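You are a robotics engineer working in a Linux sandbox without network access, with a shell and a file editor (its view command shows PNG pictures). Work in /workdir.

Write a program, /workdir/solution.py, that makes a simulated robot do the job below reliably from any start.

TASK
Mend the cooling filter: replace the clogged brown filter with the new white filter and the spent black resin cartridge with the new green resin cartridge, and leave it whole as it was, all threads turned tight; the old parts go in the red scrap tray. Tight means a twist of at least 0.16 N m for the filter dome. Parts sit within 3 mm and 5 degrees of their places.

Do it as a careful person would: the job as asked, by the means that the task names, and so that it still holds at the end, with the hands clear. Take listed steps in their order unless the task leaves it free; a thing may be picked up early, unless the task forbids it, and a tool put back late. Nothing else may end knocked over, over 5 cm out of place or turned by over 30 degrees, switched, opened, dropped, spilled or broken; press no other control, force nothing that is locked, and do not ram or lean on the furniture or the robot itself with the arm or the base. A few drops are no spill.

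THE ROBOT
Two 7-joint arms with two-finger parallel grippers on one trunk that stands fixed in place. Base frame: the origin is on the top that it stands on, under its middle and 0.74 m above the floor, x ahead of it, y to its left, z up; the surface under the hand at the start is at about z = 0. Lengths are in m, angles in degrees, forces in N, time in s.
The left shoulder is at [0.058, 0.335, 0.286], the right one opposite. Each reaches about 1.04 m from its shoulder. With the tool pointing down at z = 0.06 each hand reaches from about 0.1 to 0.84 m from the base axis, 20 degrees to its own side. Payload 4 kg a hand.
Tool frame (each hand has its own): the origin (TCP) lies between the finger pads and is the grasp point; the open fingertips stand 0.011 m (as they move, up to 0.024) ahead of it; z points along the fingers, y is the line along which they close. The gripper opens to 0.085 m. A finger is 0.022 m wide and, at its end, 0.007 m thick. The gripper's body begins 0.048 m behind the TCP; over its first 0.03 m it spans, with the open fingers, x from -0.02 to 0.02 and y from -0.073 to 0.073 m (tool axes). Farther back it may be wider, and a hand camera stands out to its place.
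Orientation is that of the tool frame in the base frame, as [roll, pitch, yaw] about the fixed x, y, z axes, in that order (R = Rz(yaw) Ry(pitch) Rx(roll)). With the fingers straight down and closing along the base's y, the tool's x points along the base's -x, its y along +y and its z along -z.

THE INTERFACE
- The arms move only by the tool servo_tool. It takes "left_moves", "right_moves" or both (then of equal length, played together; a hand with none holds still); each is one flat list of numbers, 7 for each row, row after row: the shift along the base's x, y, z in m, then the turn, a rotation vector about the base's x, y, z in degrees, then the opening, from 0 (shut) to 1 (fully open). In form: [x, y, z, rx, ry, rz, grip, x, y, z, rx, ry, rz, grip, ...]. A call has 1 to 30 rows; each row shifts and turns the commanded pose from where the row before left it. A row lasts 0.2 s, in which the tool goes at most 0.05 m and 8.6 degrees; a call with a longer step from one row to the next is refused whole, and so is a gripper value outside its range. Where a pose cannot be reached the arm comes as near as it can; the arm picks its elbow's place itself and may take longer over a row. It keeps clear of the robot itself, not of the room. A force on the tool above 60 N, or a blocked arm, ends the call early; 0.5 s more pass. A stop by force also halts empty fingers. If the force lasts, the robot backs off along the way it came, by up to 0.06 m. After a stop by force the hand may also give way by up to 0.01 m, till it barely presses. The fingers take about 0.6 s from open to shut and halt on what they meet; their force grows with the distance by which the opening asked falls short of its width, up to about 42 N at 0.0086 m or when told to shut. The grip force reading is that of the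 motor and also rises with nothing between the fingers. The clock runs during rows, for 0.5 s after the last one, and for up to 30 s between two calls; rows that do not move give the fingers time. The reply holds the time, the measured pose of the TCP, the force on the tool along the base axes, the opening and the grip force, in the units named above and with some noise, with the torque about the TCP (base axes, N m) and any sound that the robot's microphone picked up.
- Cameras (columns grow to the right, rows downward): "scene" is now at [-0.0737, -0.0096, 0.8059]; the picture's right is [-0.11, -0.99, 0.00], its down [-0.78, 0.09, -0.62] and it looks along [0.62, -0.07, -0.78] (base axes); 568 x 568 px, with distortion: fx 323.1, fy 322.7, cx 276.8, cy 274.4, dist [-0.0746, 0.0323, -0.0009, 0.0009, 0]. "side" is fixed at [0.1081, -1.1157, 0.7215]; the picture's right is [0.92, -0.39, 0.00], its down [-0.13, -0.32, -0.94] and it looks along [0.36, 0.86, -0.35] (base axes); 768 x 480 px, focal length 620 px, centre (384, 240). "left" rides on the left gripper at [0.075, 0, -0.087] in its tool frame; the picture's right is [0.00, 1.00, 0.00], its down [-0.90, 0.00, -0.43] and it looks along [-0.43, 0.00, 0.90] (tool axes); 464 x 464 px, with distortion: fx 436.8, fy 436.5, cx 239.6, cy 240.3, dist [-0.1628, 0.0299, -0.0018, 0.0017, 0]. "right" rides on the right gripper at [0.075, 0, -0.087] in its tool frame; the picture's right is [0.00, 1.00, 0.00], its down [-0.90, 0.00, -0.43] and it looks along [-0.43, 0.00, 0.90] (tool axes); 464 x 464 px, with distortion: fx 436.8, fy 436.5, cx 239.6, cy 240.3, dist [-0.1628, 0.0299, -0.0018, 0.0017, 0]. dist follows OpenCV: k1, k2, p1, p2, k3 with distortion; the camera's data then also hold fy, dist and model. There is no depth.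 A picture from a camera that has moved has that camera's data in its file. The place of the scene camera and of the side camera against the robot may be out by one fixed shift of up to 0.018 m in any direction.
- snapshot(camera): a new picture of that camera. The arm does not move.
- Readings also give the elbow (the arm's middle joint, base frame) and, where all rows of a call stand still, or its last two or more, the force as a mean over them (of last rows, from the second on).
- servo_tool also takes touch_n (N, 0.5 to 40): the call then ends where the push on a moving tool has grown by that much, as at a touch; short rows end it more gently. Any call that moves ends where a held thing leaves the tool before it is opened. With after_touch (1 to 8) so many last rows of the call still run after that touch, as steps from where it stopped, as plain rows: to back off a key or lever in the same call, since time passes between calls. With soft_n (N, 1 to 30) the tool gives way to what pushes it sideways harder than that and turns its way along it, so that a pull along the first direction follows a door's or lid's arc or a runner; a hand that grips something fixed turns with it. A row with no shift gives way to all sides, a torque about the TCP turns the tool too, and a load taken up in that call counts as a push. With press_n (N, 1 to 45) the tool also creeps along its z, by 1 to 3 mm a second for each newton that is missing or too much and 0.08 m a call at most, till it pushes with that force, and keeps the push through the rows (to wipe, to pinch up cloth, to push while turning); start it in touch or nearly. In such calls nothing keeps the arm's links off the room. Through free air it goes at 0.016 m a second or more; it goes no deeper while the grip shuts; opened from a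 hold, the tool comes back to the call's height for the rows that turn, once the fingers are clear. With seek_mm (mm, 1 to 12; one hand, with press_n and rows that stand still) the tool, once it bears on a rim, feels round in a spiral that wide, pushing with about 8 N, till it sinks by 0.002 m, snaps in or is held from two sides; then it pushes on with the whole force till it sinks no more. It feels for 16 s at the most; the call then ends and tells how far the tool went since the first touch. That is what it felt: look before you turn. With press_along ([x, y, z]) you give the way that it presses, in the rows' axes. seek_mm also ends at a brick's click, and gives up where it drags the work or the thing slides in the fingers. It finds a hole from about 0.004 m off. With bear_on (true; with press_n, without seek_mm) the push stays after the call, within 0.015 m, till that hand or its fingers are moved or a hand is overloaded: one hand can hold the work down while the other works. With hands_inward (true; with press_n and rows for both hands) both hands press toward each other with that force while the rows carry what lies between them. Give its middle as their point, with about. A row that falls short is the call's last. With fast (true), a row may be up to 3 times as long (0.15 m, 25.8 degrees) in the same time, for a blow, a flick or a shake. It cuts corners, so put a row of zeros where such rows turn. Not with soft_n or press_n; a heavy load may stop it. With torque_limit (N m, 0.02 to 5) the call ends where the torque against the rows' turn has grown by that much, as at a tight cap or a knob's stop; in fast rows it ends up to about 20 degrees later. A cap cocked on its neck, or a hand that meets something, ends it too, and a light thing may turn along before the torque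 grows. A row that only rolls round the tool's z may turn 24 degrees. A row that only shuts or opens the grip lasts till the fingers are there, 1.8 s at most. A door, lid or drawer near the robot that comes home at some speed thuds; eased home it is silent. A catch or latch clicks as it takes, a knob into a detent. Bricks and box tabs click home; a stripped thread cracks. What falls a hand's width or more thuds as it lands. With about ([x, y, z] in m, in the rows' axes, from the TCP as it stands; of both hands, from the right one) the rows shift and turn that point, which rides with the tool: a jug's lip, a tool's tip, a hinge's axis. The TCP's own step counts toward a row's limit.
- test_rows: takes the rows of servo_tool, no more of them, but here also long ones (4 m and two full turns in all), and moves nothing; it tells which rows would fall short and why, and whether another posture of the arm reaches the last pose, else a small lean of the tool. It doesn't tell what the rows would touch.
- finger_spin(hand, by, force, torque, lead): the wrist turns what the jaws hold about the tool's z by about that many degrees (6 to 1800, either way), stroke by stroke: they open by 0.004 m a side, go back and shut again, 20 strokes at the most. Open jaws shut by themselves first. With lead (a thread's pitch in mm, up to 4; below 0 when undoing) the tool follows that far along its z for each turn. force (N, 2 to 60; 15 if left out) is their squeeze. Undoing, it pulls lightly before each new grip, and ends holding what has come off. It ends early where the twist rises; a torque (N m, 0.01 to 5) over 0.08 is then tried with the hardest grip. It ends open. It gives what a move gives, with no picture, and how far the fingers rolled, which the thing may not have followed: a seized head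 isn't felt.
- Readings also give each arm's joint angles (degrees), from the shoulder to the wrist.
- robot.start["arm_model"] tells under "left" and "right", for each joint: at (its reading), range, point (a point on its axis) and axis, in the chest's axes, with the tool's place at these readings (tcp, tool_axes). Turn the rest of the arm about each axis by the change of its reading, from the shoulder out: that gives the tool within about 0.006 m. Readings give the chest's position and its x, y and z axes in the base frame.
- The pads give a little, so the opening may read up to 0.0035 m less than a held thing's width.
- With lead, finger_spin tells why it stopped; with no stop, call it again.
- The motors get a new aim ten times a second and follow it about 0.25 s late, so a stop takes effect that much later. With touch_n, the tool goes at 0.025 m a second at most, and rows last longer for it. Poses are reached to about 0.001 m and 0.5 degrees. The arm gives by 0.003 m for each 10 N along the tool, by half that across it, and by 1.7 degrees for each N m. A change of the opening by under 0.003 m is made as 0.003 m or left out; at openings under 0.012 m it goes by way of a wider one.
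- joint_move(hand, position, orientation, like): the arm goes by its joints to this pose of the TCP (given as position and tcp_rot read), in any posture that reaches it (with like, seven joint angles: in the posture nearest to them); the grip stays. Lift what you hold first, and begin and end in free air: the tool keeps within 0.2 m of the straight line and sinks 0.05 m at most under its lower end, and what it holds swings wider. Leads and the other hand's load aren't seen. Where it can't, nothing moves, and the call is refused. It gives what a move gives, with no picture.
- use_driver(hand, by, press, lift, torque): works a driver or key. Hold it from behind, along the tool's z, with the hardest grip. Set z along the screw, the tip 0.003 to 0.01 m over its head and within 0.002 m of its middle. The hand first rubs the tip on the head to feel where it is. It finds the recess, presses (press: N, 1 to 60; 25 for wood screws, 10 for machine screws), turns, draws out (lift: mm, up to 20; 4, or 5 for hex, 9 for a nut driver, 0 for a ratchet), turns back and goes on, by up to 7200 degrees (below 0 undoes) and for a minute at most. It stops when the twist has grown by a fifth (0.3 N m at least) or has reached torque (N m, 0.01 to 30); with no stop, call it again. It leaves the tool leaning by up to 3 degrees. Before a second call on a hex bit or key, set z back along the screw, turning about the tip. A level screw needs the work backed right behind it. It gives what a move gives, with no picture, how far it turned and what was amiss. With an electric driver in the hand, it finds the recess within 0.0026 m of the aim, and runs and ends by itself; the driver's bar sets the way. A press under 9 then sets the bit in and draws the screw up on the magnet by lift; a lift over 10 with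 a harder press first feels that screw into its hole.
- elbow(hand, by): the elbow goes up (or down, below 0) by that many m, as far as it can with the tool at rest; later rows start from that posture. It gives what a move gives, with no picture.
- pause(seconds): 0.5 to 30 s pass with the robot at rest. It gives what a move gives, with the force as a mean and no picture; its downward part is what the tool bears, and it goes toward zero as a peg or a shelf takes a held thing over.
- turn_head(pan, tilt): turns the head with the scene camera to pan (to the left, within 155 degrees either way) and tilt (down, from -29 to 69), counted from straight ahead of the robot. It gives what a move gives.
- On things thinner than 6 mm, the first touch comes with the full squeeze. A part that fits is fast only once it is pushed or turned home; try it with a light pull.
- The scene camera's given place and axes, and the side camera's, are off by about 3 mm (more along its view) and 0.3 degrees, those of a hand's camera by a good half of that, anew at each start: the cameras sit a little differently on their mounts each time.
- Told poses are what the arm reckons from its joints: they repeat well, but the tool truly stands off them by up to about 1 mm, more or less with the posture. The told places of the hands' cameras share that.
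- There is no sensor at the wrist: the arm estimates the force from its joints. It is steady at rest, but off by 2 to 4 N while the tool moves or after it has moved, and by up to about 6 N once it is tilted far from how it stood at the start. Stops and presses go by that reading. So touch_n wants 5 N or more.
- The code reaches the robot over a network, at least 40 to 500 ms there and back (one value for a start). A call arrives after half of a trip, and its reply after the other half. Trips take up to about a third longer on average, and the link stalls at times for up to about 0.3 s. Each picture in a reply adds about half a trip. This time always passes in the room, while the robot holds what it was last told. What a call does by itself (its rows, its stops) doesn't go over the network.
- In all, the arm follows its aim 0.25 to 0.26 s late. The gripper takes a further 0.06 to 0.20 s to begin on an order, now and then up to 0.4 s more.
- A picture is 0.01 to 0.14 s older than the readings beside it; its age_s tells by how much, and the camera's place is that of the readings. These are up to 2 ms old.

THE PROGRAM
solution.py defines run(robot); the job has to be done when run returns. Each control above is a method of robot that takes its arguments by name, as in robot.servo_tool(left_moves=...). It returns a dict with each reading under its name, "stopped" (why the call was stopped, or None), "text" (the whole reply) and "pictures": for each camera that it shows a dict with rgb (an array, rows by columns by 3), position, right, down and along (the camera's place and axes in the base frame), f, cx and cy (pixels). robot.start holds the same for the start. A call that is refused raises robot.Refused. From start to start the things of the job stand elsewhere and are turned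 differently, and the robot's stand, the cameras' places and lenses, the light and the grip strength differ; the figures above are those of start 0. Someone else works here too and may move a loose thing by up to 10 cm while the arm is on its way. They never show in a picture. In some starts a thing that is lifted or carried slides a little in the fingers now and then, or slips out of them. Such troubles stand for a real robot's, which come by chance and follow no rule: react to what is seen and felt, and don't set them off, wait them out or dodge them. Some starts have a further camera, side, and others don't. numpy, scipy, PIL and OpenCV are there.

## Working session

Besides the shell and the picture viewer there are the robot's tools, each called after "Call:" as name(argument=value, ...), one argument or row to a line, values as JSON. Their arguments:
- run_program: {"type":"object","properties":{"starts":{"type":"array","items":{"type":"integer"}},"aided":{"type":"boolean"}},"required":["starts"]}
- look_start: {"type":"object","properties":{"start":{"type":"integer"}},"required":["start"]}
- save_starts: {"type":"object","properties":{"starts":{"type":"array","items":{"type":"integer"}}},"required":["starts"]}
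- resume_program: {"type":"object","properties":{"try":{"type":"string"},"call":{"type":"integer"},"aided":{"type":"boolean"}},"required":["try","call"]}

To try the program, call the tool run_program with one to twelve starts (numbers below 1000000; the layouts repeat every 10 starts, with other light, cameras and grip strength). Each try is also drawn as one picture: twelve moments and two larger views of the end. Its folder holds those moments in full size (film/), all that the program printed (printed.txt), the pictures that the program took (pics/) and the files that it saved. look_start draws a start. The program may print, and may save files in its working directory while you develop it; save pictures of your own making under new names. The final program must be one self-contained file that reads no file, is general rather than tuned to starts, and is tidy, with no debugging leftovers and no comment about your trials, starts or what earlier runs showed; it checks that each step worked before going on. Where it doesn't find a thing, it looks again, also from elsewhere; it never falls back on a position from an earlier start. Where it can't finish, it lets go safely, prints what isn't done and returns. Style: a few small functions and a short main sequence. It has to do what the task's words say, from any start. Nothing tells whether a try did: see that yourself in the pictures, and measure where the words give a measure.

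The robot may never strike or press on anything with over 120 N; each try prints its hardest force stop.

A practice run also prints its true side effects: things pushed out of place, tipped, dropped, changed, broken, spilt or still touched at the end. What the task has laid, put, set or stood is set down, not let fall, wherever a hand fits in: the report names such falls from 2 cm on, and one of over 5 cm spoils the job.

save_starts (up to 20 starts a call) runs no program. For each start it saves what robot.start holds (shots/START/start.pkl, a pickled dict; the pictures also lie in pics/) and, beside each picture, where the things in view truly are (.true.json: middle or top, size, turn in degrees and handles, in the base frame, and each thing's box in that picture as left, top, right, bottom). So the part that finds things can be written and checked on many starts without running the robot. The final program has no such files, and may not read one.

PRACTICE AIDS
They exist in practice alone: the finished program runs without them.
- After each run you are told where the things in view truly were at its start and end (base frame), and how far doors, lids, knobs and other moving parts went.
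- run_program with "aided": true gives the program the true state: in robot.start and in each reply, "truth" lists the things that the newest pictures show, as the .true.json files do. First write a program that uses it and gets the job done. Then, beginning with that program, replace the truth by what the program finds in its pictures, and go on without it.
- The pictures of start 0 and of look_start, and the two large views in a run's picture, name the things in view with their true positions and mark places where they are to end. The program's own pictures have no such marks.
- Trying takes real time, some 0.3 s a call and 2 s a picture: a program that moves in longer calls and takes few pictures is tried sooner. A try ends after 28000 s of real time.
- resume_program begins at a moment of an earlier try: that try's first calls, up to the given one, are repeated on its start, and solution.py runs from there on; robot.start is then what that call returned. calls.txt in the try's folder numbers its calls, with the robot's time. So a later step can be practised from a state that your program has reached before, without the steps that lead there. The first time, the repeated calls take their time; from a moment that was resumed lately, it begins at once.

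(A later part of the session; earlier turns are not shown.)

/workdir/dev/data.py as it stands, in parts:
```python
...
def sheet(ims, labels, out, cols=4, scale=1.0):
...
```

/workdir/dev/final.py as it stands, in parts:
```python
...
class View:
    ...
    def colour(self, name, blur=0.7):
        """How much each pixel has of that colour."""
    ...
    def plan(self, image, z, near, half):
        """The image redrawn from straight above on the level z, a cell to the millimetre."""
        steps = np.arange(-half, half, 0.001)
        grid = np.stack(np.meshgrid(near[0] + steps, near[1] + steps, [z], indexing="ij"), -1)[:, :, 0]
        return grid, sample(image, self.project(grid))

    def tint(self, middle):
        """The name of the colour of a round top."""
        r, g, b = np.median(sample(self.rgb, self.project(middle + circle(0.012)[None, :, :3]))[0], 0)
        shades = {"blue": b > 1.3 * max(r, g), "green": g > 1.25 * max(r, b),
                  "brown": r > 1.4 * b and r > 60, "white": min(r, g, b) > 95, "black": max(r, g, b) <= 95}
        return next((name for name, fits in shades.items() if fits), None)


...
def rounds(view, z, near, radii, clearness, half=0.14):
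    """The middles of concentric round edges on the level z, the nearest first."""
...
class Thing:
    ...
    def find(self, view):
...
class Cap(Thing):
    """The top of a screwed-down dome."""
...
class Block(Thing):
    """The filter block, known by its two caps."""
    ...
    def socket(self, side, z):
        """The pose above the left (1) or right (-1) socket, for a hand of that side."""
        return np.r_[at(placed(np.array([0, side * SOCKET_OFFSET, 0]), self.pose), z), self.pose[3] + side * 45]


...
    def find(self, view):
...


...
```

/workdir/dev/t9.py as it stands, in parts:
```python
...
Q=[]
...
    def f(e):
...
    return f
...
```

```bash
    def guesses(self, view, z):
        middles = rounds(view, z + 0.006, self.pose, [0.0235, 0.0187, 0.005], 0.7)
        return [np.r_[at(middle, z), self.pose[3]] for middle in middles]


class ScrapTray(Thing):
    def find(self, view):
        return next(iter(patches(view, "red", 130, TRAY_RIM, self.pose, (0.17, 0.2))), None)


class Part(Thing):
    """A thing to handle. Each kind gives its height, its width in the fingers, their opening
    on the way there, the TCP's rise over its top, and the TCP's height for carrying it."""
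    span = 0          # how far it stretches to each side beyond a round part

    def loosen(self, hand):
        """Pull it gently until it comes up."""
        start = hand.pos[2]
        for _ in range(9):
            hand.go(hand.aim + 0.004 * UP, step=0.002, rest=2)
            if hand.pos[2] > start + 0.007:
                return
        raise Stuck(f"the {self.name} does not come off")


class Cartridge(Part):
    colour, radii, clearness, match = "any", [0.0186, 0.005], 0.5, 0.45
    height, width, opening, rise, carry = 0.085, 0.037, 0.058, -0.005, 0.25
    levels = (height + TRAY_FLOOR, height + BLOCK_TOP, height + BLOCK_TOP + 0.011)

    def outline(self, eye):
        return np.vstack([circle(0.0186, -0.001), circle(0.005, -0.001, count=20)])


class Dome(Part):
    colour, radii, clearness = "blue", Cap.radii, Cap.clearness
    height, width, opening, rise, carry = 0.113, 0.040, 0.062, 0.005, 0.28
    levels = (height, DOME_LOOSE, DOME_TIGHT)

    def outline(self, eye):
        head = [(0.0188, -0.001), (0.0252, -0.021), (0.0252, -0.027)]
        collar = [(0.0283, -0.098), (0.0278, -0.111)]
        return np.vstack([silhouette(eye, head), silhouette(eye, collar, [*head, (0.026, -0.06)])])

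    def loosen(self, hand):
        """Unscrew it, as far as it is on its thread, until a light pull lifts it."""
        top = self.pose[2]
        for _ in range(9):
            on_thread = DOME_TIGHT - 0.005 < top < DOME_LOOSE
            if not on_thread and not hand.feel(top + self.rise + 0.015, force=9):
                return
            hand.regrip(at(self.pose, top + self.rise), -STROKE / 2)
            hand.roll(STROKE)
            top = min(top + PITCH * STROKE / 360, DOME_LOOSE)
        raise Stuck(f"the {self.name} does not come off")


class Bar(Part):
    colour, yaw_slack, match = "yellow", 10, 0.3
    height, width, opening, rise, carry, span = 0.034, 0.024, 0.043, 0.001, 0.24, 0.06
    levels = (height, BAR_HOME, BAR_HOME + 0.02)

    def outline(self, eye):
        sides = [[-s * 0.027, s * y, 0, 0, -s, 0] for s in (-1, 1) for y in np.linspace(-0.084, 0.084, 40)]
        ends = [[x, s * 0.088, 0, -s, 0, 0] for s in (-1, 1) for x in np.linspace(-0.022, 0.022, 12)]
        curve = np.vstack([sides, ends, *(circle(-0.0215, y=s * SOCKET_OFFSET, count=40) for s in (-1, 1))])
        facing = ((eye - curve[:, :3]) * np.cross(curve[:, 3:], UP)).sum(1) > 0
        curve[:, 2] = np.where(facing, -0.034, -0.024)
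        return curve

    def guesses(self, view, z):
        return [pose + [0, 0, 0.024, 0] for pose in patches(view, "yellow", 85, z - 0.024, self.pose, (0.056, 0.176))]


# ---------------------------------------------------------------- arms

class Hand:
    """One arm: its readings, its commanded pose (aim, yaw, lean) and the part it holds."""

    def __init__(self, robot, name):
        self.robot, self.name, self.side = robot, name, 1 if name == "left" else -1
        self.grip, self.load, self.mount_error = WIDE, None, np.zeros(6)
        self.read(robot.start)
        self.anchor()

    def read(self, reply):
        self.pos = np.array(reply[f"{self.name}_position"], float)
        self.rot = Rot.from_euler("xyz", reply[f"{self.name}_tcp_rot"], degrees=True)
        self.opening = reply[f"{self.name}_opening"]
        self.wrist = reply[f"{self.name}_joint angles"][6]
        self.text = reply.get("text", "")

    def anchor(self):
        """Take the measured pose for the commanded one. The wrist joint tells the yaw's whole turns."""
        axes = self.rot.as_matrix()
        rough = self.side * (150 - self.wrist)
        lean = np.degrees(np.arctan2(axes[2, 0], -axes[2, 2]))
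        self.aim, self.aim_rot = self.pos.copy(), self.rot
        self.yaw = rough + wrap(np.degrees(np.arctan2(-axes[0, 1], axes[1, 1])) - rough)
        self.lean = lean if abs(lean) > 20 else 0.0

    def play(self, rows, **options):
        """Run rows of shift and turn. False if they were stopped."""
        for first in range(0, len(rows), 30):
            moves = [float(v) for row in rows[first:first + 30] for v in (*row, self.grip / WIDE)]
            reply = self.robot.servo_tool(**{f"{self.name}_moves": moves}, **options)
            self.read(reply)
            if self.load and (self.opening < self.load.width / 2 or "left the tool" in self.text):
                part, self.load = self.load, None
                part.pose[:2] = self.pos[:2]
                self.anchor()
                raise Dropped(f"the {part.name} slipped out of the fingers")
            if reply["stopped"]:
                self.anchor()
                return False
        return True

    def go(self, pos, yaw=None, lean=None, step=0.04, rest=0, **options):
        """Go in a straight line. False if the hand was stopped."""
        old = np.array([self.yaw, self.lean])
        new = np.array([self.yaw if yaw is None else yaw, self.lean if lean is None else lean])
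        askew = (self.aim_rot * attitude(*old).inv()).as_rotvec(degrees=True)
        shift = np.array(pos, float) - self.aim
        turn = np.linalg.norm(new - old) + np.linalg.norm(askew)
        count = int(np.ceil(max(1, np.linalg.norm(shift) / step, turn / 7.5)))
        rows = []
        for share in np.arange(1, count + 1) / count:
            rot = Rot.from_rotvec((1 - share) * askew, degrees=True) * attitude(*(old + share * (new - old)))
            rows.append([*shift / count, *(rot * self.aim_rot.inv()).as_rotvec(degrees=True)])
            self.aim_rot = rot
        self.aim, (self.yaw, self.lean) = self.aim + shift, new
        return self.play(rows + [STILL] * rest, **options)

    def move(self, pos, yaw=None, lean=None, rest=1):
        """Go there, and check that the hand arrived."""
        yaw, lean = self.yaw if yaw is None else yaw, self.lean if lean is None else lean
        for _ in range(3):
            self.go(pos, yaw, lean, rest=rest)
            if np.linalg.norm(self.pos - pos) < 0.0035 and (self.rot * attitude(yaw, lean).inv()).magnitude() < 0.03:
                return
            self.anchor()
        raise Stuck(f"the {self.name} hand can't get to {np.round(pos, 2)}")

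    def settle(self, pos, yaw=None):
        """Move there and take out what sideways error is left."""
        self.move(pos, yaw)
        for _ in range(2):
            if apart(pos, self.pos) > 0.0004:
                self.go(self.aim + at(pos - self.pos, 0), rest=1)

    def travel(self, pos, yaw):
        """Up to a height that clears everything, then across."""
        clear = self.load.carry if self.load else Bar.carry
        if self.aim[2] < clear - 0.005:
            self.move(at(self.aim, clear), rest=0)
        self.move(pos, yaw, 0)

    def home(self):
        self.travel(np.array([0.42, self.side * 0.38, 0.32]), 0)

    def feel(self, z, force=7):
        """Go slowly up or down to z. True if the hand meets something, and does so twice."""
        for _ in range(8):
            if self.go(at(self.aim, z), step=0.005, touch_n=force):
                return False
            met = self.pos[2]
            further = met + np.clip(z - met, -0.012, 0.012)
            if not self.go(at(self.aim, further), step=0.003, touch_n=force) and abs(self.pos[2] - met) < 0.0015:
                break
        return True

    def roll(self, by, step=24, lead=PITCH, **options):
        """Turn about the fingers' axis, rising with the thread. False if the hand was stopped."""
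        count = int(max(1, np.ceil(abs(by) / step)))
        turn, shift = -by * self.aim_rot.apply(UP), UP * lead * by / 360
        self.aim, self.yaw = self.aim + shift, self.yaw + by
        self.aim_rot = Rot.from_rotvec(turn, degrees=True) * self.aim_rot
        return self.play([[*shift / count, *turn / count]] * count, **options)

    def regrip(self, pos, wrist):
        """Take a dome's cap anew, with the wrist turned that far from the middle of its range."""
        self.jaws(Dome.width + 0.01)
        self.go(pos)
        self.roll(self.side * 150 + wrist - self.yaw, lead=0)
        self.jaws(0)

    def jaws(self, opening):
        self.grip = opening
        self.play([STILL])

    def press(self, force, rows=6, **options):
        self.play([STILL] * rows, press_n=force, press_along=[0, 0, -1], **options)

    def look(self):
        return View(self.robot.snapshot(camera=self.name)["pictures"][self.name], self.mount_error)


# ---------------------------------------------------------------- finding and handling

def sight(hand, thing, height, ahead=0.0):
    """Stand over a thing, or that far ahead of it, and note its pose; look round while it isn't seen."""
    def stand():
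        return at(thing.pose, height) + ahead * heading(thing.pose[3])

    lookouts = [at(thing.pose, LOOK_HEIGHT) + [x, y, 0] for x, y in LOOKOUTS]
    goal = stand()
    for _ in range(len(LOOKOUTS) + TRIES):
        try:
            hand.travel(goal, thing.pose[3])
        except Dropped:
            raise
        except Stuck:
            pass
        view = hand.look()
        pose = thing.find(view)
        if pose is not None:
            thing.pose = pose
            if np.linalg.norm(stand() - goal) < 0.01 and abs(pose[3] - hand.yaw) < 10:
                return view
            goal = stand()
        elif lookouts:
            goal = lookouts.pop(0)
        else:
            break
    raise Stuck(f"the {thing.name} is not to be seen")


def calibrate(hand, block):
    """Find how the camera sits on its mount by looking at the block's caps from several sides."""
    for _ in range(TRIES):
        sight(hand, block, LOOK_HEIGHT, -0.04)
        sightings = []
        for turn, height in ((0, 0.32), (0, 0.23), (90, 0.23), (180, 0.23), (180, 0.30)):
            hand.move(at(block.pose, height), block.pose[3] + hand.side * turn)
            view = hand.look()
            for side in (-1, 1):
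                pose, match = fit([view], Cap("cap", block.pose), block.socket(side, DOME_TIGHT), [0.01, 0.01, 0.005, 0], 0.008)
                if match > 0.7:
                    sightings.append((view.picture, side, view.project(pose[:3])))

        def misses(unknown):
            block.pose[[0, 1, 3]] = unknown[6:]
            pixels = [View(picture, unknown[:6]).project(block.socket(side, DOME_TIGHT)[:3]) - pixel
                      for picture, side, pixel in sightings]
            return np.r_[np.ravel(pixels) / 0.6, unknown[:3] / 0.002, unknown[3:6] / 0.004]

        best = least_squares(misses, np.r_[hand.mount_error, block.pose[[0, 1, 3]]], x_scale=[0.001] * 8 + [0.1])
        if len(sightings) >= 8 and np.std(misses(best.x)) < 1.5:
            hand.mount_error = best.x[:6]
            return hand.home()
    raise Stuck(f"the {hand.name} camera's views of the block don't agree")


def measure(part, above, close):
    """A part's pose, with its height, from a view from above and a close one; None if they disagree."""
    pose, match = fit([above, close], part, part.pose, [0.005, 0.005, 0.005, part.yaw_slack], 0.005)
    return pose if match > 0.7 * part.match and apart(pose, part.pose) < 0.007 else None


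def in_hand(hand):
    """The pose of the held part, which may have sunk or turned in the fingers."""
    part, view = hand.load, hand.look()
    guesses = [np.r_[hand.pos - (part.rise + sunk) * UP, hand.yaw] for sunk in (0, 0.005, 0.01, 0.015)]
    fits = [fit([view], part, guess, [0.0001, 0.0001, 0.01, part.yaw_slack], 0.008 if part.span else 0.003) for guess in guesses]
    return max(fits, key=lambda found: found[1])[0]


def grasp(hand, part):
    """Find a part and shut the fingers on it. False if it wasn't there after all."""
    hand.jaws(part.opening)
    above = sight(hand, part, part.carry)
    hand.settle(at(part.pose, part.carry), part.pose[3])
    if hand.feel(part.pose[2] + part.rise, force=8):
        return False
    pose = measure(part, above, hand.look())
    if pose is None:
        return False
    part.pose = pose
    hand.settle(pose[:3] + part.rise * UP, pose[3])
    hand.jaws(0)
    return abs(hand.opening - part.width) < 0.004


def take(hand, part):
    """Lift a part out of its place, and go for it again if it gets away."""
    for _ in range(TRIES):
        with suppress(Dropped):
            if grasp(hand, part):
                hand.load = part
                part.loosen(hand)
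                hand.go(at(hand.aim, part.carry), step=0.02)
                return
    raise Stuck(f"the {part.name} can't be picked up")


def lower(hand, place):
    """Lower the held part by touch. True if it came to rest at the place's height."""
    part = hand.load
    seat = place[2] + part.rise
    hand.travel(at(place, part.carry), place[3])
    hand.settle(at(place, part.carry))
    if not hand.feel(seat + 0.04):
        hand.settle(at(place, seat + 0.04), hand.yaw + place[3] - in_hand(hand)[3])
        if hand.feel(seat - 0.012) and abs(in_hand(hand)[2] - place[2]) < 0.006:
            part.pose = np.array(place)
            return True
    hand.go(at(hand.aim, part.carry), step=0.02)
    return False


def release(hand):
    part, hand.load = hand.load, None
    hand.jaws(part.opening)
    hand.anchor()


def stands(hand, part):
    """Draw the open hand up, and see whether the part stays where it was put."""
    hand.move(hand.aim, part.pose[3])
    close = hand.look()
    hand.move(at(hand.aim, part.carry))
    pose = measure(part, hand.look(), close)
    if pose is None:
        return False
    sits, part.pose = abs(pose[2] - part.pose[2]) < 0.003, pose
    return sits


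def bring(hand, part, find_place, fasten=None):
    """Put a part on the place that find_place() shows, fasten it there, and check it."""
    for _ in range(TRIES + 2):
        with suppress(Dropped):
            if hand.load is None:
                take(hand, part)
            if lower(hand, find_place(hand)):
                fast = fasten is None or fasten(hand, part)
                release(hand)
                if stands(hand, part) and fast:
                    return
    raise Stuck(f"the {part.name} does not go into its place")


# ---------------------------------------------------------------- places

def bare_spot(hand):
    """A place on the bare table, in front of the work, with room round the held part."""
    part = hand.load
    for y in hand.side * np.array([0.40, 0.12] if part.span else [0.12, 0.30, -0.04, 0.44]):
        hand.travel(np.array([0.37, y, LOOK_HEIGHT]), 0)
        view = hand.look()
        yellow, red, light = (view.colour(name, 1.5) for name in ("yellow", "red", "light"))
        wood = np.float32((yellow > 12) & (yellow < 75) & (red < 65) & (light > 50))
        grid, bare = view.plan(wood, 0, (0.35, y), 0.22)
        room = cv2.distanceTransform(np.uint8(np.pad(bare > 0.5, 1)), cv2.DIST_L2, 5)[1:-1, 1:-1] / 1000
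        room = cv2.erode(room, np.ones((1, int(2000 * part.span) + 1))) * (abs(grid[..., 0] - 0.36) < 0.06)
        best = np.unravel_index(np.argmax(np.minimum(room, 0.075) - 0.02 * abs(grid[..., 1] - y)), room.shape)
        if room[best] > 0.05:
            return np.r_[at(grid[best], part.height), 0]
    raise Stuck(f"there is no room on the table for the {part.name}")


def scrap_spot(tray, end, hand):
    sight(hand, tray, LOOK_HEIGHT, -0.06)
    middle = placed(np.array([0, end * 0.045, 0]), tray.pose)
    return np.r_[at(middle, TRAY_FLOOR + Cartridge.height), tray.pose[3] + hand.side * 45]


def socket_spot(socket, hand):
    sight(hand, socket, Cartridge.carry)
    return socket.pose + [0, 0, Cartridge.height, 0]


def neck_spot(cartridge, play, hand):
    """The neck is hidden; it lies under its cartridge, off by the play that was seen before."""
    sight(hand, cartridge, Dome.carry, 0.045)
    return np.r_[at(cartridge.pose[:3] + play, DOME_LOOSE), cartridge.pose[3]]


def post_spot(block, hand):
    sight(hand, block, Bar.carry, 0.045)
    return np.r_[at(block.pose, BAR_HOME + 0.002), block.pose[3]]


# ---------------------------------------------------------------- fastenings

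def screw_down(hand, dome):
    """Turn briskly while the thread runs free, then slowly until the dome turns no more."""
    turned, room, stopped = 0.0, 0.0, False
    while turned < THREAD + 360:
        if room < 30:
            top = max(DOME_LOOSE - PITCH * turned / 360, DOME_TIGHT)
            hand.regrip(at(dome.pose, top + dome.rise), STROKE / 2)
            room = STROKE
        free, yaw = THREAD - 55 - turned, hand.yaw
        if free > 10:
            through = hand.roll(-min(room, free), torque_limit=0.5)
        else:
            through = hand.roll(-27, step=0.9, torque_limit=0.35)
        gained = yaw - hand.yaw
        turned, room = turned + gained, room - gained
        if stopped and not through and gained < 4 and free <= 10:
            dome.pose[2] = DOME_TIGHT
            return True
        if not through and gained < 4:
            turned += 4 - gained
        stopped = not through
    return False


def snap_home(hand, bar):
    """Press the bar down until it snaps, and try it with a light pull."""
    for force in (15, 25, 30, 35, 40, 45, 45):
        hand.press(force)
        if "snap" in hand.text:
            break
    hand.press(1, rows=10)
    hand.anchor()
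    seat = hand.aim
    hand.go(seat + 0.005 * UP, step=0.002, rest=3)
    holds = hand.pos[2] < seat[2] + 0.002
    hand.go(seat, step=0.002, rest=1)
    bar.pose[2] = BAR_HOME
    return holds


@contextmanager
def held_down(hand, block):
    """Hold the loose block down by the nearer dome, from the side."""
    def withdraw():
        hand.jaws(WIDE)
        hand.anchor()
        hand.move(body + 0.1 * back)
        hand.move(hand.aim + 0.1 * UP)
        hand.home()

    for _ in range(TRIES):
        cap = Cap("cap", block.socket(hand.side, DOME_TIGHT), "blue")
        yaw = hand.side * np.clip(90 + hand.side * block.pose[3], 70, 95)
        body, back = at(cap.pose, 0.085), -attitude(yaw, 70).apply(UP)
        hand.move(body + 0.1 * back + 0.1 * UP, yaw, 70)
        hand.go(body + 0.07 * back, step=0.02, rest=1)
        seen = cap.find(hand.look())
        if seen is not None and apart(seen, body) < 0.01 and hand.go(body + 0.005 * back, step=0.015, rest=1, touch_n=10):
            hand.jaws(0)
            if abs(hand.opening - 0.051) < 0.004:
                break
        withdraw()
        sight(hand, block, LOOK_HEIGHT, -0.04)
        hand.home()
    else:
        raise Stuck("the block can't be held")
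    hand.press(20, bear_on=True)
    try:
        yield
    finally:
        hand.press(1)
        withdraw()


# ---------------------------------------------------------------- the job

class Job:
    def __init__(self, robot):
        self.left, self.right = Hand(robot, "left"), Hand(robot, "right")
        self.block = Block("filter block", [0.46, 0, DOME_TIGHT, 0])
        self.tray = ScrapTray("scrap tray", [0.46, 0.28, TRAY_RIM, 0])
        self.bar, self.domes, self.necks = None, [], []

    def look_round(self):
        self.left.home()
        calibrate(self.right, self.block)
        calibrate(self.left, self.block)

    def remove_bar(self):
        self.bar = Bar("locking bar", np.r_[at(self.block.pose, BAR_HOME), self.block.pose[3]])
        with held_down(self.left, self.block):
            take(self.right, self.bar)
        bring(self.right, self.bar, bare_spot)

    def remove_domes(self):
        for hand in (self.right, self.left):
            self.domes.append(Dome("dome", self.block.socket(hand.side, DOME_TIGHT), "blue"))
            bring(hand, self.domes[-1], bare_spot)
            hand.home()

    def replace(self, old_tint, new_tint, side):
        old = Cartridge(f"{old_tint} cartridge", self.block.socket(side, BLOCK_TOP + Cartridge.height), old_tint)
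        old.pose[3] = self.block.pose[3] + 45
        take(self.left, old)
        socket = Socket("empty socket", np.r_[at(old.pose, BLOCK_TOP), self.block.pose[3] - 45])
        bring(self.left, old, partial(scrap_spot, self.tray, -side))
        self.left.home()
        new = Cartridge(f"{new_tint} cartridge", [0.48, -0.28, TRAY_FLOOR + Cartridge.height, -60], new_tint)
        bring(self.right, new, partial(socket_spot, socket))
        self.necks.append((new, socket.pose[:3] - new.pose[:3]))
        self.right.home()

    def refit_domes(self):
        self.necks.sort(key=lambda neck: neck[0].pose[1])
        for hand, dome, (cartridge, play) in zip((self.right, self.left), self.domes, self.necks):
            cartridge.pose[3] = self.block.pose[3] + hand.side * 45
            bring(hand, dome, partial(neck_spot, cartridge, play), screw_down)
            hand.home()

    def refit_bar(self):
        bring(self.right, self.bar, partial(post_spot, self.block), snap_home)

    def let_go(self):
        """Set down whatever is still held, and take the hands out of the way."""
        for hand in sorted((self.left, self.right), key=lambda each: each.load is None):
            with suppress(Stuck):
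                if hand.load and not hand.feel(hand.load.carry, force=9):
                    lower(hand, bare_spot(hand)) or hand.feel(hand.load.height)
            with suppress(Stuck):
                if hand.load:
                    hand.feel(hand.load.height)
                    release(hand)
                hand.jaws(max(hand.grip, Dome.opening))
                hand.home()


def run(robot):
    job = Job(robot)
    steps = [("find the filter block", job.look_round),
             ("take off the locking bar", job.remove_bar),
             ("unscrew the domes", job.remove_domes),
             ("replace the filter", partial(job.replace, "brown", "white", -1)),
             ("replace the resin cartridge", partial(job.replace, "black", "green", 1)),
             ("screw the domes on tight", job.refit_domes),
             ("put the locking bar back", job.refit_bar)]
    try:
        while steps:
            steps[0][1]()
            steps.pop(0)
        print("The cooling filter is mended.")
    except (Stuck, robot.Refused) as trouble:
        print(f"Stopped: {trouble}. Not done: {'; '.join(what for what, _ in steps)}.")
    job.let_go()
EOF
cat > t9.py <<'EOF'
import sys; sys.path.insert(0,'/workdir/dev')
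from data import *; import pickle, time
import final as F; from final import *
np.set_printoptions(precision=2, suppress=True, linewidth=200)
CAL=pickle.load(open('/workdir/dev/cal.pkl','rb'))
def view(e,cal=True): return View(load(e['path']),CAL[e['run'],e['hand']] if cal else np.zeros(6))
def truth(e,name,near):
    T=[t for t in e['truth'] if name in t['name'] and 'centre' in t]
    return min(T,key=lambda t:apart(t['centre'],near)) if T else None
def tp(t): return np.array([*t['centre'][:2],t['foot_top_z'][1],wrap(t['yaw']-90,180)])
rng=np.random.default_rng(0)
Q=[]
_fit=F.fit
def spy(*a,**k):
    r=_fit(*a,**k); Q.append(r[1]); return r
F.fit=spy
def report(label,E,miss):
    E=np.array(E)
    print(f'{label:34s} n {len(E)} miss {miss}', 'mean',E.mean(0),'sd',E.std(0)[:4],'max',abs(E).max(0)[:4],'minq',E[:,4].min().round(2)) if len(E) else print(label,'NONE',miss)
def err(e,pose,c,bar=False):
    o=heading(e['yaw']); l=heading(e['yaw']+90); d=(pose-c)[:3]*1000
    return [d@o,d@l,d[2],wrap(pose[3]-c[3],180) if bar else 0,Q[-1] if Q else 0]
def test(label,tag,k,make,true,bar=False,cal=True,jit=0.02):
    E=[];miss=[]
    for e in find(tag,k=k):
        c=true(e)
        if c is None: continue
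        th=make(c+[*rng.uniform(-jit,jit,2),0,0]); p=th.find(view(e,cal))
        if p is None or apart(p,c)>0.012: miss.append((e['run'][4:],None if p is None else round(apart(p,c),3))); continue
        E.append(err(e,p,c,bar))
    report(label+' '+tag,E,miss)
def T(name): 
    def f(e):
        t=truth(e,name,e['pos']); return None if t is None else tp(t)
    return f
def blockpose(e):
    D=sorted([t for t in e['truth'] if 'dome' in t['name'] and 'centre' in t],key=lambda t:t['centre'][1])
    if len(D)<2 or max(abs(d['centre'][2]-0.095) for d in D)>0.002: return None
    a,b=(np.array(d['centre']) for d in D); return np.r_[at((a+b)/2,0.151),np.degrees(np.arctan2(a[0]-b[0],b[1]-a[1]))]
if __name__=='__main__':
    test('block','survey',2,lambda c:Block('b',[0.46,0,0.151,0]),blockpose,True,False)
    for k in (0,5): test('block','calib',k,lambda c:Block('b',[0.46,0,0.151,0]),blockpose,True,False)
    test('block','barback_beside',None,lambda c:Block('b',c),blockpose,True)
    test('cap','hold0',None,lambda c:Cap('b',c,'blue'),T('dome'),jit=0.005)
    for tag in ('dome_reach0','parked_reach0','domepark_left','dome_done'): test('dome',tag,None,lambda c:Dome('b',c,'blue'),T('dome'))
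    for tag,k in (('survey',2),('calib',0),('calib',1),('bar_reach0',None),('barpark_left',None),('barback_reach0',None),('end',None)): test('bar',tag,k,lambda c:Bar('b',c),T('bar'),True)
    for tag,k,n in (('survey',1,'white'),('survey',1,'green'),('old_reach0',0,'brown'),('old_reach0',1,'black'),('new_reach0',0,'white'),('new_reach0',1,'green'),('domeon_beside',0,'white'),('domeon_beside',1,'green'),('scrap_left',0,'brown'),('scrap_left',1,'black')): test(n,tag,k,lambda c:Cartridge('b',c,n),T(n))
    for k,n in ((0,'brown'),(1,'black')):
        def sock(e):
            e0=find('old_reach0',['/workdir/runs/'+e['run']])[k]; return np.r_[at(truth(e0,n,e0['pos'])['centre'],0.038),0]
        test('socket','new_over',k,lambda c:Socket('b',c),sock)
    test('tray','survey',0,lambda c:ScrapTray('b',[0.46,0.28,0.035,0]),T('red scrap'),True)
    test('tray','tray',None,lambda c:ScrapTray('b',[0.46,0.28,0.035,0]),T('red scrap'),True)
EOF
time python t9.py
```

```text
block survey                       n 14 miss [('start148', None), ('start8', None)] mean [-0.83 -0.5   0.   -0.03  0.94] sd [1.37 1.47 0.   0.31] max [3.53 4.33 0.   0.6 ] minq 0.73
block calib                        n 16 miss [] mean [-0.2  -0.59  0.   -0.07  0.9 ] sd [1.05 1.14 0.   0.26] max [1.99 3.36 0.   0.47] minq 0.59
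block calib                        n 16 miss [] mean [-1.2  -0.31  0.   -0.1   0.92] sd [1.44 1.34 0.   0.26] max [3.82 2.88 0.   0.5 ] minq 0.65
block barback_beside               n 12 miss [] mean [-0.1  -0.23  0.   -0.02  0.96] sd [0.48 0.48 0.   0.21] max [1.22 1.24 0.   0.38] minq 0.92
cap hold0                          n 14 miss [('start26', None), ('start6', None)] mean [-0.14  0.07  0.    0.    0.93] sd [0.76 0.27 0.   0.  ] max [1.52 0.64 0.   0.  ] minq 0.57
dome dome_reach0                   n 32 miss [] mean [ 0.57 -0.09  0.    0.    0.98] sd [0.53 0.46 0.   0.  ] max [2.01 0.98 0.   0.  ] minq 0.9
dome parked_reach0                 n 28 miss [] mean [0.36 0.02 0.   0.   0.94] sd [0.45 0.39 0.   0.  ] max [1.25 0.84 0.   0.  ] minq 0.88
dome domepark_left                 n 31 miss [] mean [0.36 0.09 0.   0.   0.95] sd [0.47 0.42 0.   0.  ] max [1.34 1.01 0.   0.  ] minq 0.9
dome dome_done                     n 28 miss [] mean [ 0.52 -0.12  0.    0.    0.99] sd [0.59 0.44 0.   0.  ] max [1.89 1.05 0.   0.  ] minq 0.91
bar survey                         n 7 miss [('start2', None), ('start3', None), ('start5', None), ('start13', None), ('start148', None), ('start26', None), ('start37', None), ('start6', None), ('start7', None)] mean [0.5  0.79 0.   0.05 0.58] sd [0.5  1.95 0.   0.5 ] max [1.38 5.45 0.   1.1 ] minq 0.46
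bar calib                          n 10 miss [('start2', None), ('start5', None), ('start11', None), ('start148', None), ('start259', None), ('start9', None)] mean [0.87 0.56 0.   0.27 0.6 ] sd [0.6  0.52 0.   0.29] max [2.18 1.76 0.   0.64] minq 0.58
bar calib                          n 16 miss [] mean [0.35 0.42 0.   0.12 0.59] sd [0.57 0.46 0.   0.33] max [1.81 1.59 0.   0.77] minq 0.51
bar bar_reach0                     n 14 miss [('start5', None), ('start259', None)] mean [0.3  1.14 0.   0.03 0.57] sd [0.67 0.64 0.   0.34] max [1.89 2.45 0.   0.7 ] minq 0.47
bar barpark_left                   n 16 miss [] mean [ 0.18  0.14  0.   -0.08  0.85] sd [0.6  0.32 0.   0.26] max [2.17 0.73 0.   0.57] minq 0.79
bar barback_reach0                 n 14 miss [] mean [ 0.1   0.18  0.   -0.06  0.85] sd [0.36 0.47 0.   0.28] max [0.68 0.76 0.   0.54] minq 0.82
bar end                            n 11 miss [('start11', None), ('start259', None)] mean [ 0.26  0.15  0.   -0.1   0.63] sd [0.49 0.54 0.   0.22] max [0.99 1.04 0.   0.41] minq 0.54
white survey                       n 16 miss [] mean [ 0.39 -0.05  0.    0.    0.89] sd [1.   0.67 0.   0.  ] max [2.5  1.63 0.   0.  ] minq 0.76
green survey                       n 16 miss [] mean [0.69 0.25 0.   0.   0.95] sd [0.95 0.89 0.   0.  ] max [2.6  2.31 0.   0.  ] minq 0.82
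brown old_reach0                   n 15 miss [] mean [ 0.35 -0.13  0.    0.    0.88] sd [0.51 0.48 0.   0.  ] max [1.12 0.87 0.   0.  ] minq 0.81
black old_reach0                   n 15 miss [] mean [0.27 0.03 0.   0.   0.8 ] sd [0.45 0.49 0.   0.  ] max [1.   0.96 0.   0.  ] minq 0.7
white new_reach0                   n 15 miss [] mean [ 0.15 -0.11  0.    0.    0.96] sd [0.46 0.33 0.   0.  ] max [1.14 0.54 0.   0.  ] minq 0.92
green new_reach0                   n 15 miss [] mean [ 0.09 -0.09  0.    0.    0.9 ] sd [0.41 0.52 0.   0.  ] max [1.07 1.25 0.   0.  ] minq 0.78
white domeon_beside                n 14 miss [] mean [ 0.02 -0.08  0.    0.    0.89] sd [0.54 0.31 0.   0.  ] max [1.31 0.69 0.   0.  ] minq 0.81
green domeon_beside                n 14 miss [] mean [ 0.04 -0.02  0.    0.    0.89] sd [0.54 0.5  0.   0.  ] max [1.36 1.04 0.   0.  ] minq 0.82
brown scrap_left                   n 15 miss [] mean [0.45 0.02 0.   0.   0.97] sd [0.54 0.45 0.   0.  ] max [1.3 0.9 0.  0. ] minq 0.89
black scrap_left                   n 15 miss [] mean [0.18 0.17 0.   0.   0.98] sd [0.6  0.37 0.   0.  ] max [1.16 1.04 0.   0.  ] minq 0.95
socket new_over                    n 15 miss [] mean [ 0.04 -0.11  0.    0.    0.98] sd [0.41 0.6  0.   0.  ] max [0.79 1.41 0.   0.  ] minq 0.93
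socket new_over                    n 14 miss [] mean [-0.08 -0.18  0.    0.    0.96] sd [0.55 0.54 0.   0.  ] max [1.32 1.09 0.   0.  ] minq 0.93
tray survey                        n 16 miss [] mean [-3.34  0.51  0.   -0.1   0.94] sd [1.3  0.94 0.   0.26] max [5.89 2.51 0.   0.53] minq 0.94
tray tray                          n 24 miss [('start5', None), ('start5', None), ('start259', None), ('start259', None), ('start9', None), ('start9', None)] mean [-0.37  0.45  0.   -0.24  0.94] sd [0.71 0.73 0.   0.34] max [2.36 2.11 0.   0.83] minq 0.94
real	0m25.245s
user	0m23.680s
sys	0m1.754s
```

```bash
cd /workdir/dev && cat > t10.py <<'EOF'
from t9 import *
ims=[];labs=[]
for tag,k,names in (('survey',2,('start2','start3','start148')),('bar_reach0',None,('start5','start259')),('end',None,('start11',))):
  for e in find(tag,k=k):
    if e['run'][4:] not in names: continue
    v=view(e); c=T('bar')(e); g,val=v.plan(v.colour('yellow',1),0.141,c,0.12); g,rgb=v.plan(v.rgb,0.141,c,0.12)
    ims+= [np.nan_to_num(rgb).astype(np.uint8),np.dstack([np.uint8(val>85)*255,np.uint8(np.clip(np.nan_to_num(val),0,255)),np.uint8(val>85)*0])]; labs+=[e['run']+tag]*2
sheet(ims,labs,'/workdir/tmp/a.png',cols=4,scale=1.5)
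for tag,k,names in (('survey',2,('start8','start148')),('hold0',None,('start26','start6'))):
  for e in find(tag,k=k):
    if e['run'][4:] not in names: continue
    v=view(e,tag!='survey'); c=blockpose(e); print(e['run'],tag,c)
    for lev in (0.35,0.45,0.55,0.65,0.75):
        print('  ',lev,[((m-c[:3])[:2].round(3).tolist(),v.tint(m)) for m in rounds(v,0.151,c,[0.0185],lev,0.1)])
    for s in (-1,1):
        Q.clear(); print('  cap',Cap('c',Block('b',c).socket(s,0.151),'blue').find(v),Q)
    Q.clear(); print(Block('b',[0.46,0,0.151,0]).find(v),Q)
EOF
python t10.py 2>&1 | sed 's/np.float64//g' | cut -c1-250
```

```text
017_start148 survey [ 0.45 -0.1   0.15  9.15]
   0.35 [([0.005, 0.003], 'brown'), ([0.01, -0.058], None), ([-0.008, 0.059], 'blue'), ([-0.042, 0.076], 'black')]
   0.45 [([0.005, 0.003], 'brown'), ([0.01, -0.058], None), ([-0.008, 0.059], 'blue'), ([-0.042, 0.076], 'black')]
   0.55 [([-0.008, 0.059], 'blue')]
   0.65 [([-0.008, 0.059], 'blue')]
   0.75 [([-0.008, 0.059], 'blue')]
  cap [  0.44  -0.04   0.15 -35.85] [(1.0)]
  cap [ 0.44 -0.04  0.15 54.15] [(1.0)]
None []
017_start8 survey [ 0.45 -0.1   0.15  9.15]
   0.35 [([0.004, 0.002], 'brown'), ([-0.009, 0.059], 'blue'), ([0.01, -0.059], None), ([-0.043, 0.076], 'black')]
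   0.45 [([0.004, 0.002], 'brown'), ([-0.009, 0.059], 'blue'), ([0.01, -0.059], None), ([-0.043, 0.076], 'black')]
   0.55 [([-0.009, 0.059], 'blue')]
   0.65 [([-0.009, 0.059], 'blue')]
   0.75 [([-0.009, 0.059], 'blue')]
  cap [  0.44  -0.04   0.15 -35.85] [(0.5), (1.0)]
  cap [ 0.44 -0.04  0.15 54.15] [(1.0)]
None []
017_start26 hold0 [ 0.48 -0.03  0.15  6.18]
   0.35 [([-0.004, 0.062], 'blue'), ([-0.006, 0.079], 'blue'), ([-0.018, 0.129], 'black')]
   0.45 [([-0.004, 0.062], 'blue'), ([-0.006, 0.079], 'blue')]
   0.55 [([-0.004, 0.062], 'blue'), ([-0.006, 0.079], 'blue')]
   0.65 [([-0.004, 0.062], 'blue')]
   0.75 [([-0.004, 0.062], 'blue')]
  cap None [(0.4166666666666667), (0.11666666666666667)]
  cap None [(0.4166666666666667), (0.11666666666666667)]
None []
017_start6 hold0 [ 0.48 -0.03  0.15  6.18]
   0.35 [([-0.008, 0.061], 'blue'), ([-0.009, 0.079], 'blue'), ([-0.011, 0.129], 'brown'), ([-0.024, 0.129], 'brown')]
   0.45 [([-0.008, 0.061], 'blue'), ([-0.009, 0.079], 'blue')]
   0.55 [([-0.008, 0.061], 'blue'), ([-0.009, 0.079], 'blue')]
   0.65 [([-0.008, 0.061], 'blue')]
   0.75 [([-0.008, 0.061], 'blue')]
  cap None [(0.43333333333333335), (0.11666666666666667)]
  cap None [(0.43333333333333335), (0.15)]
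None []
```

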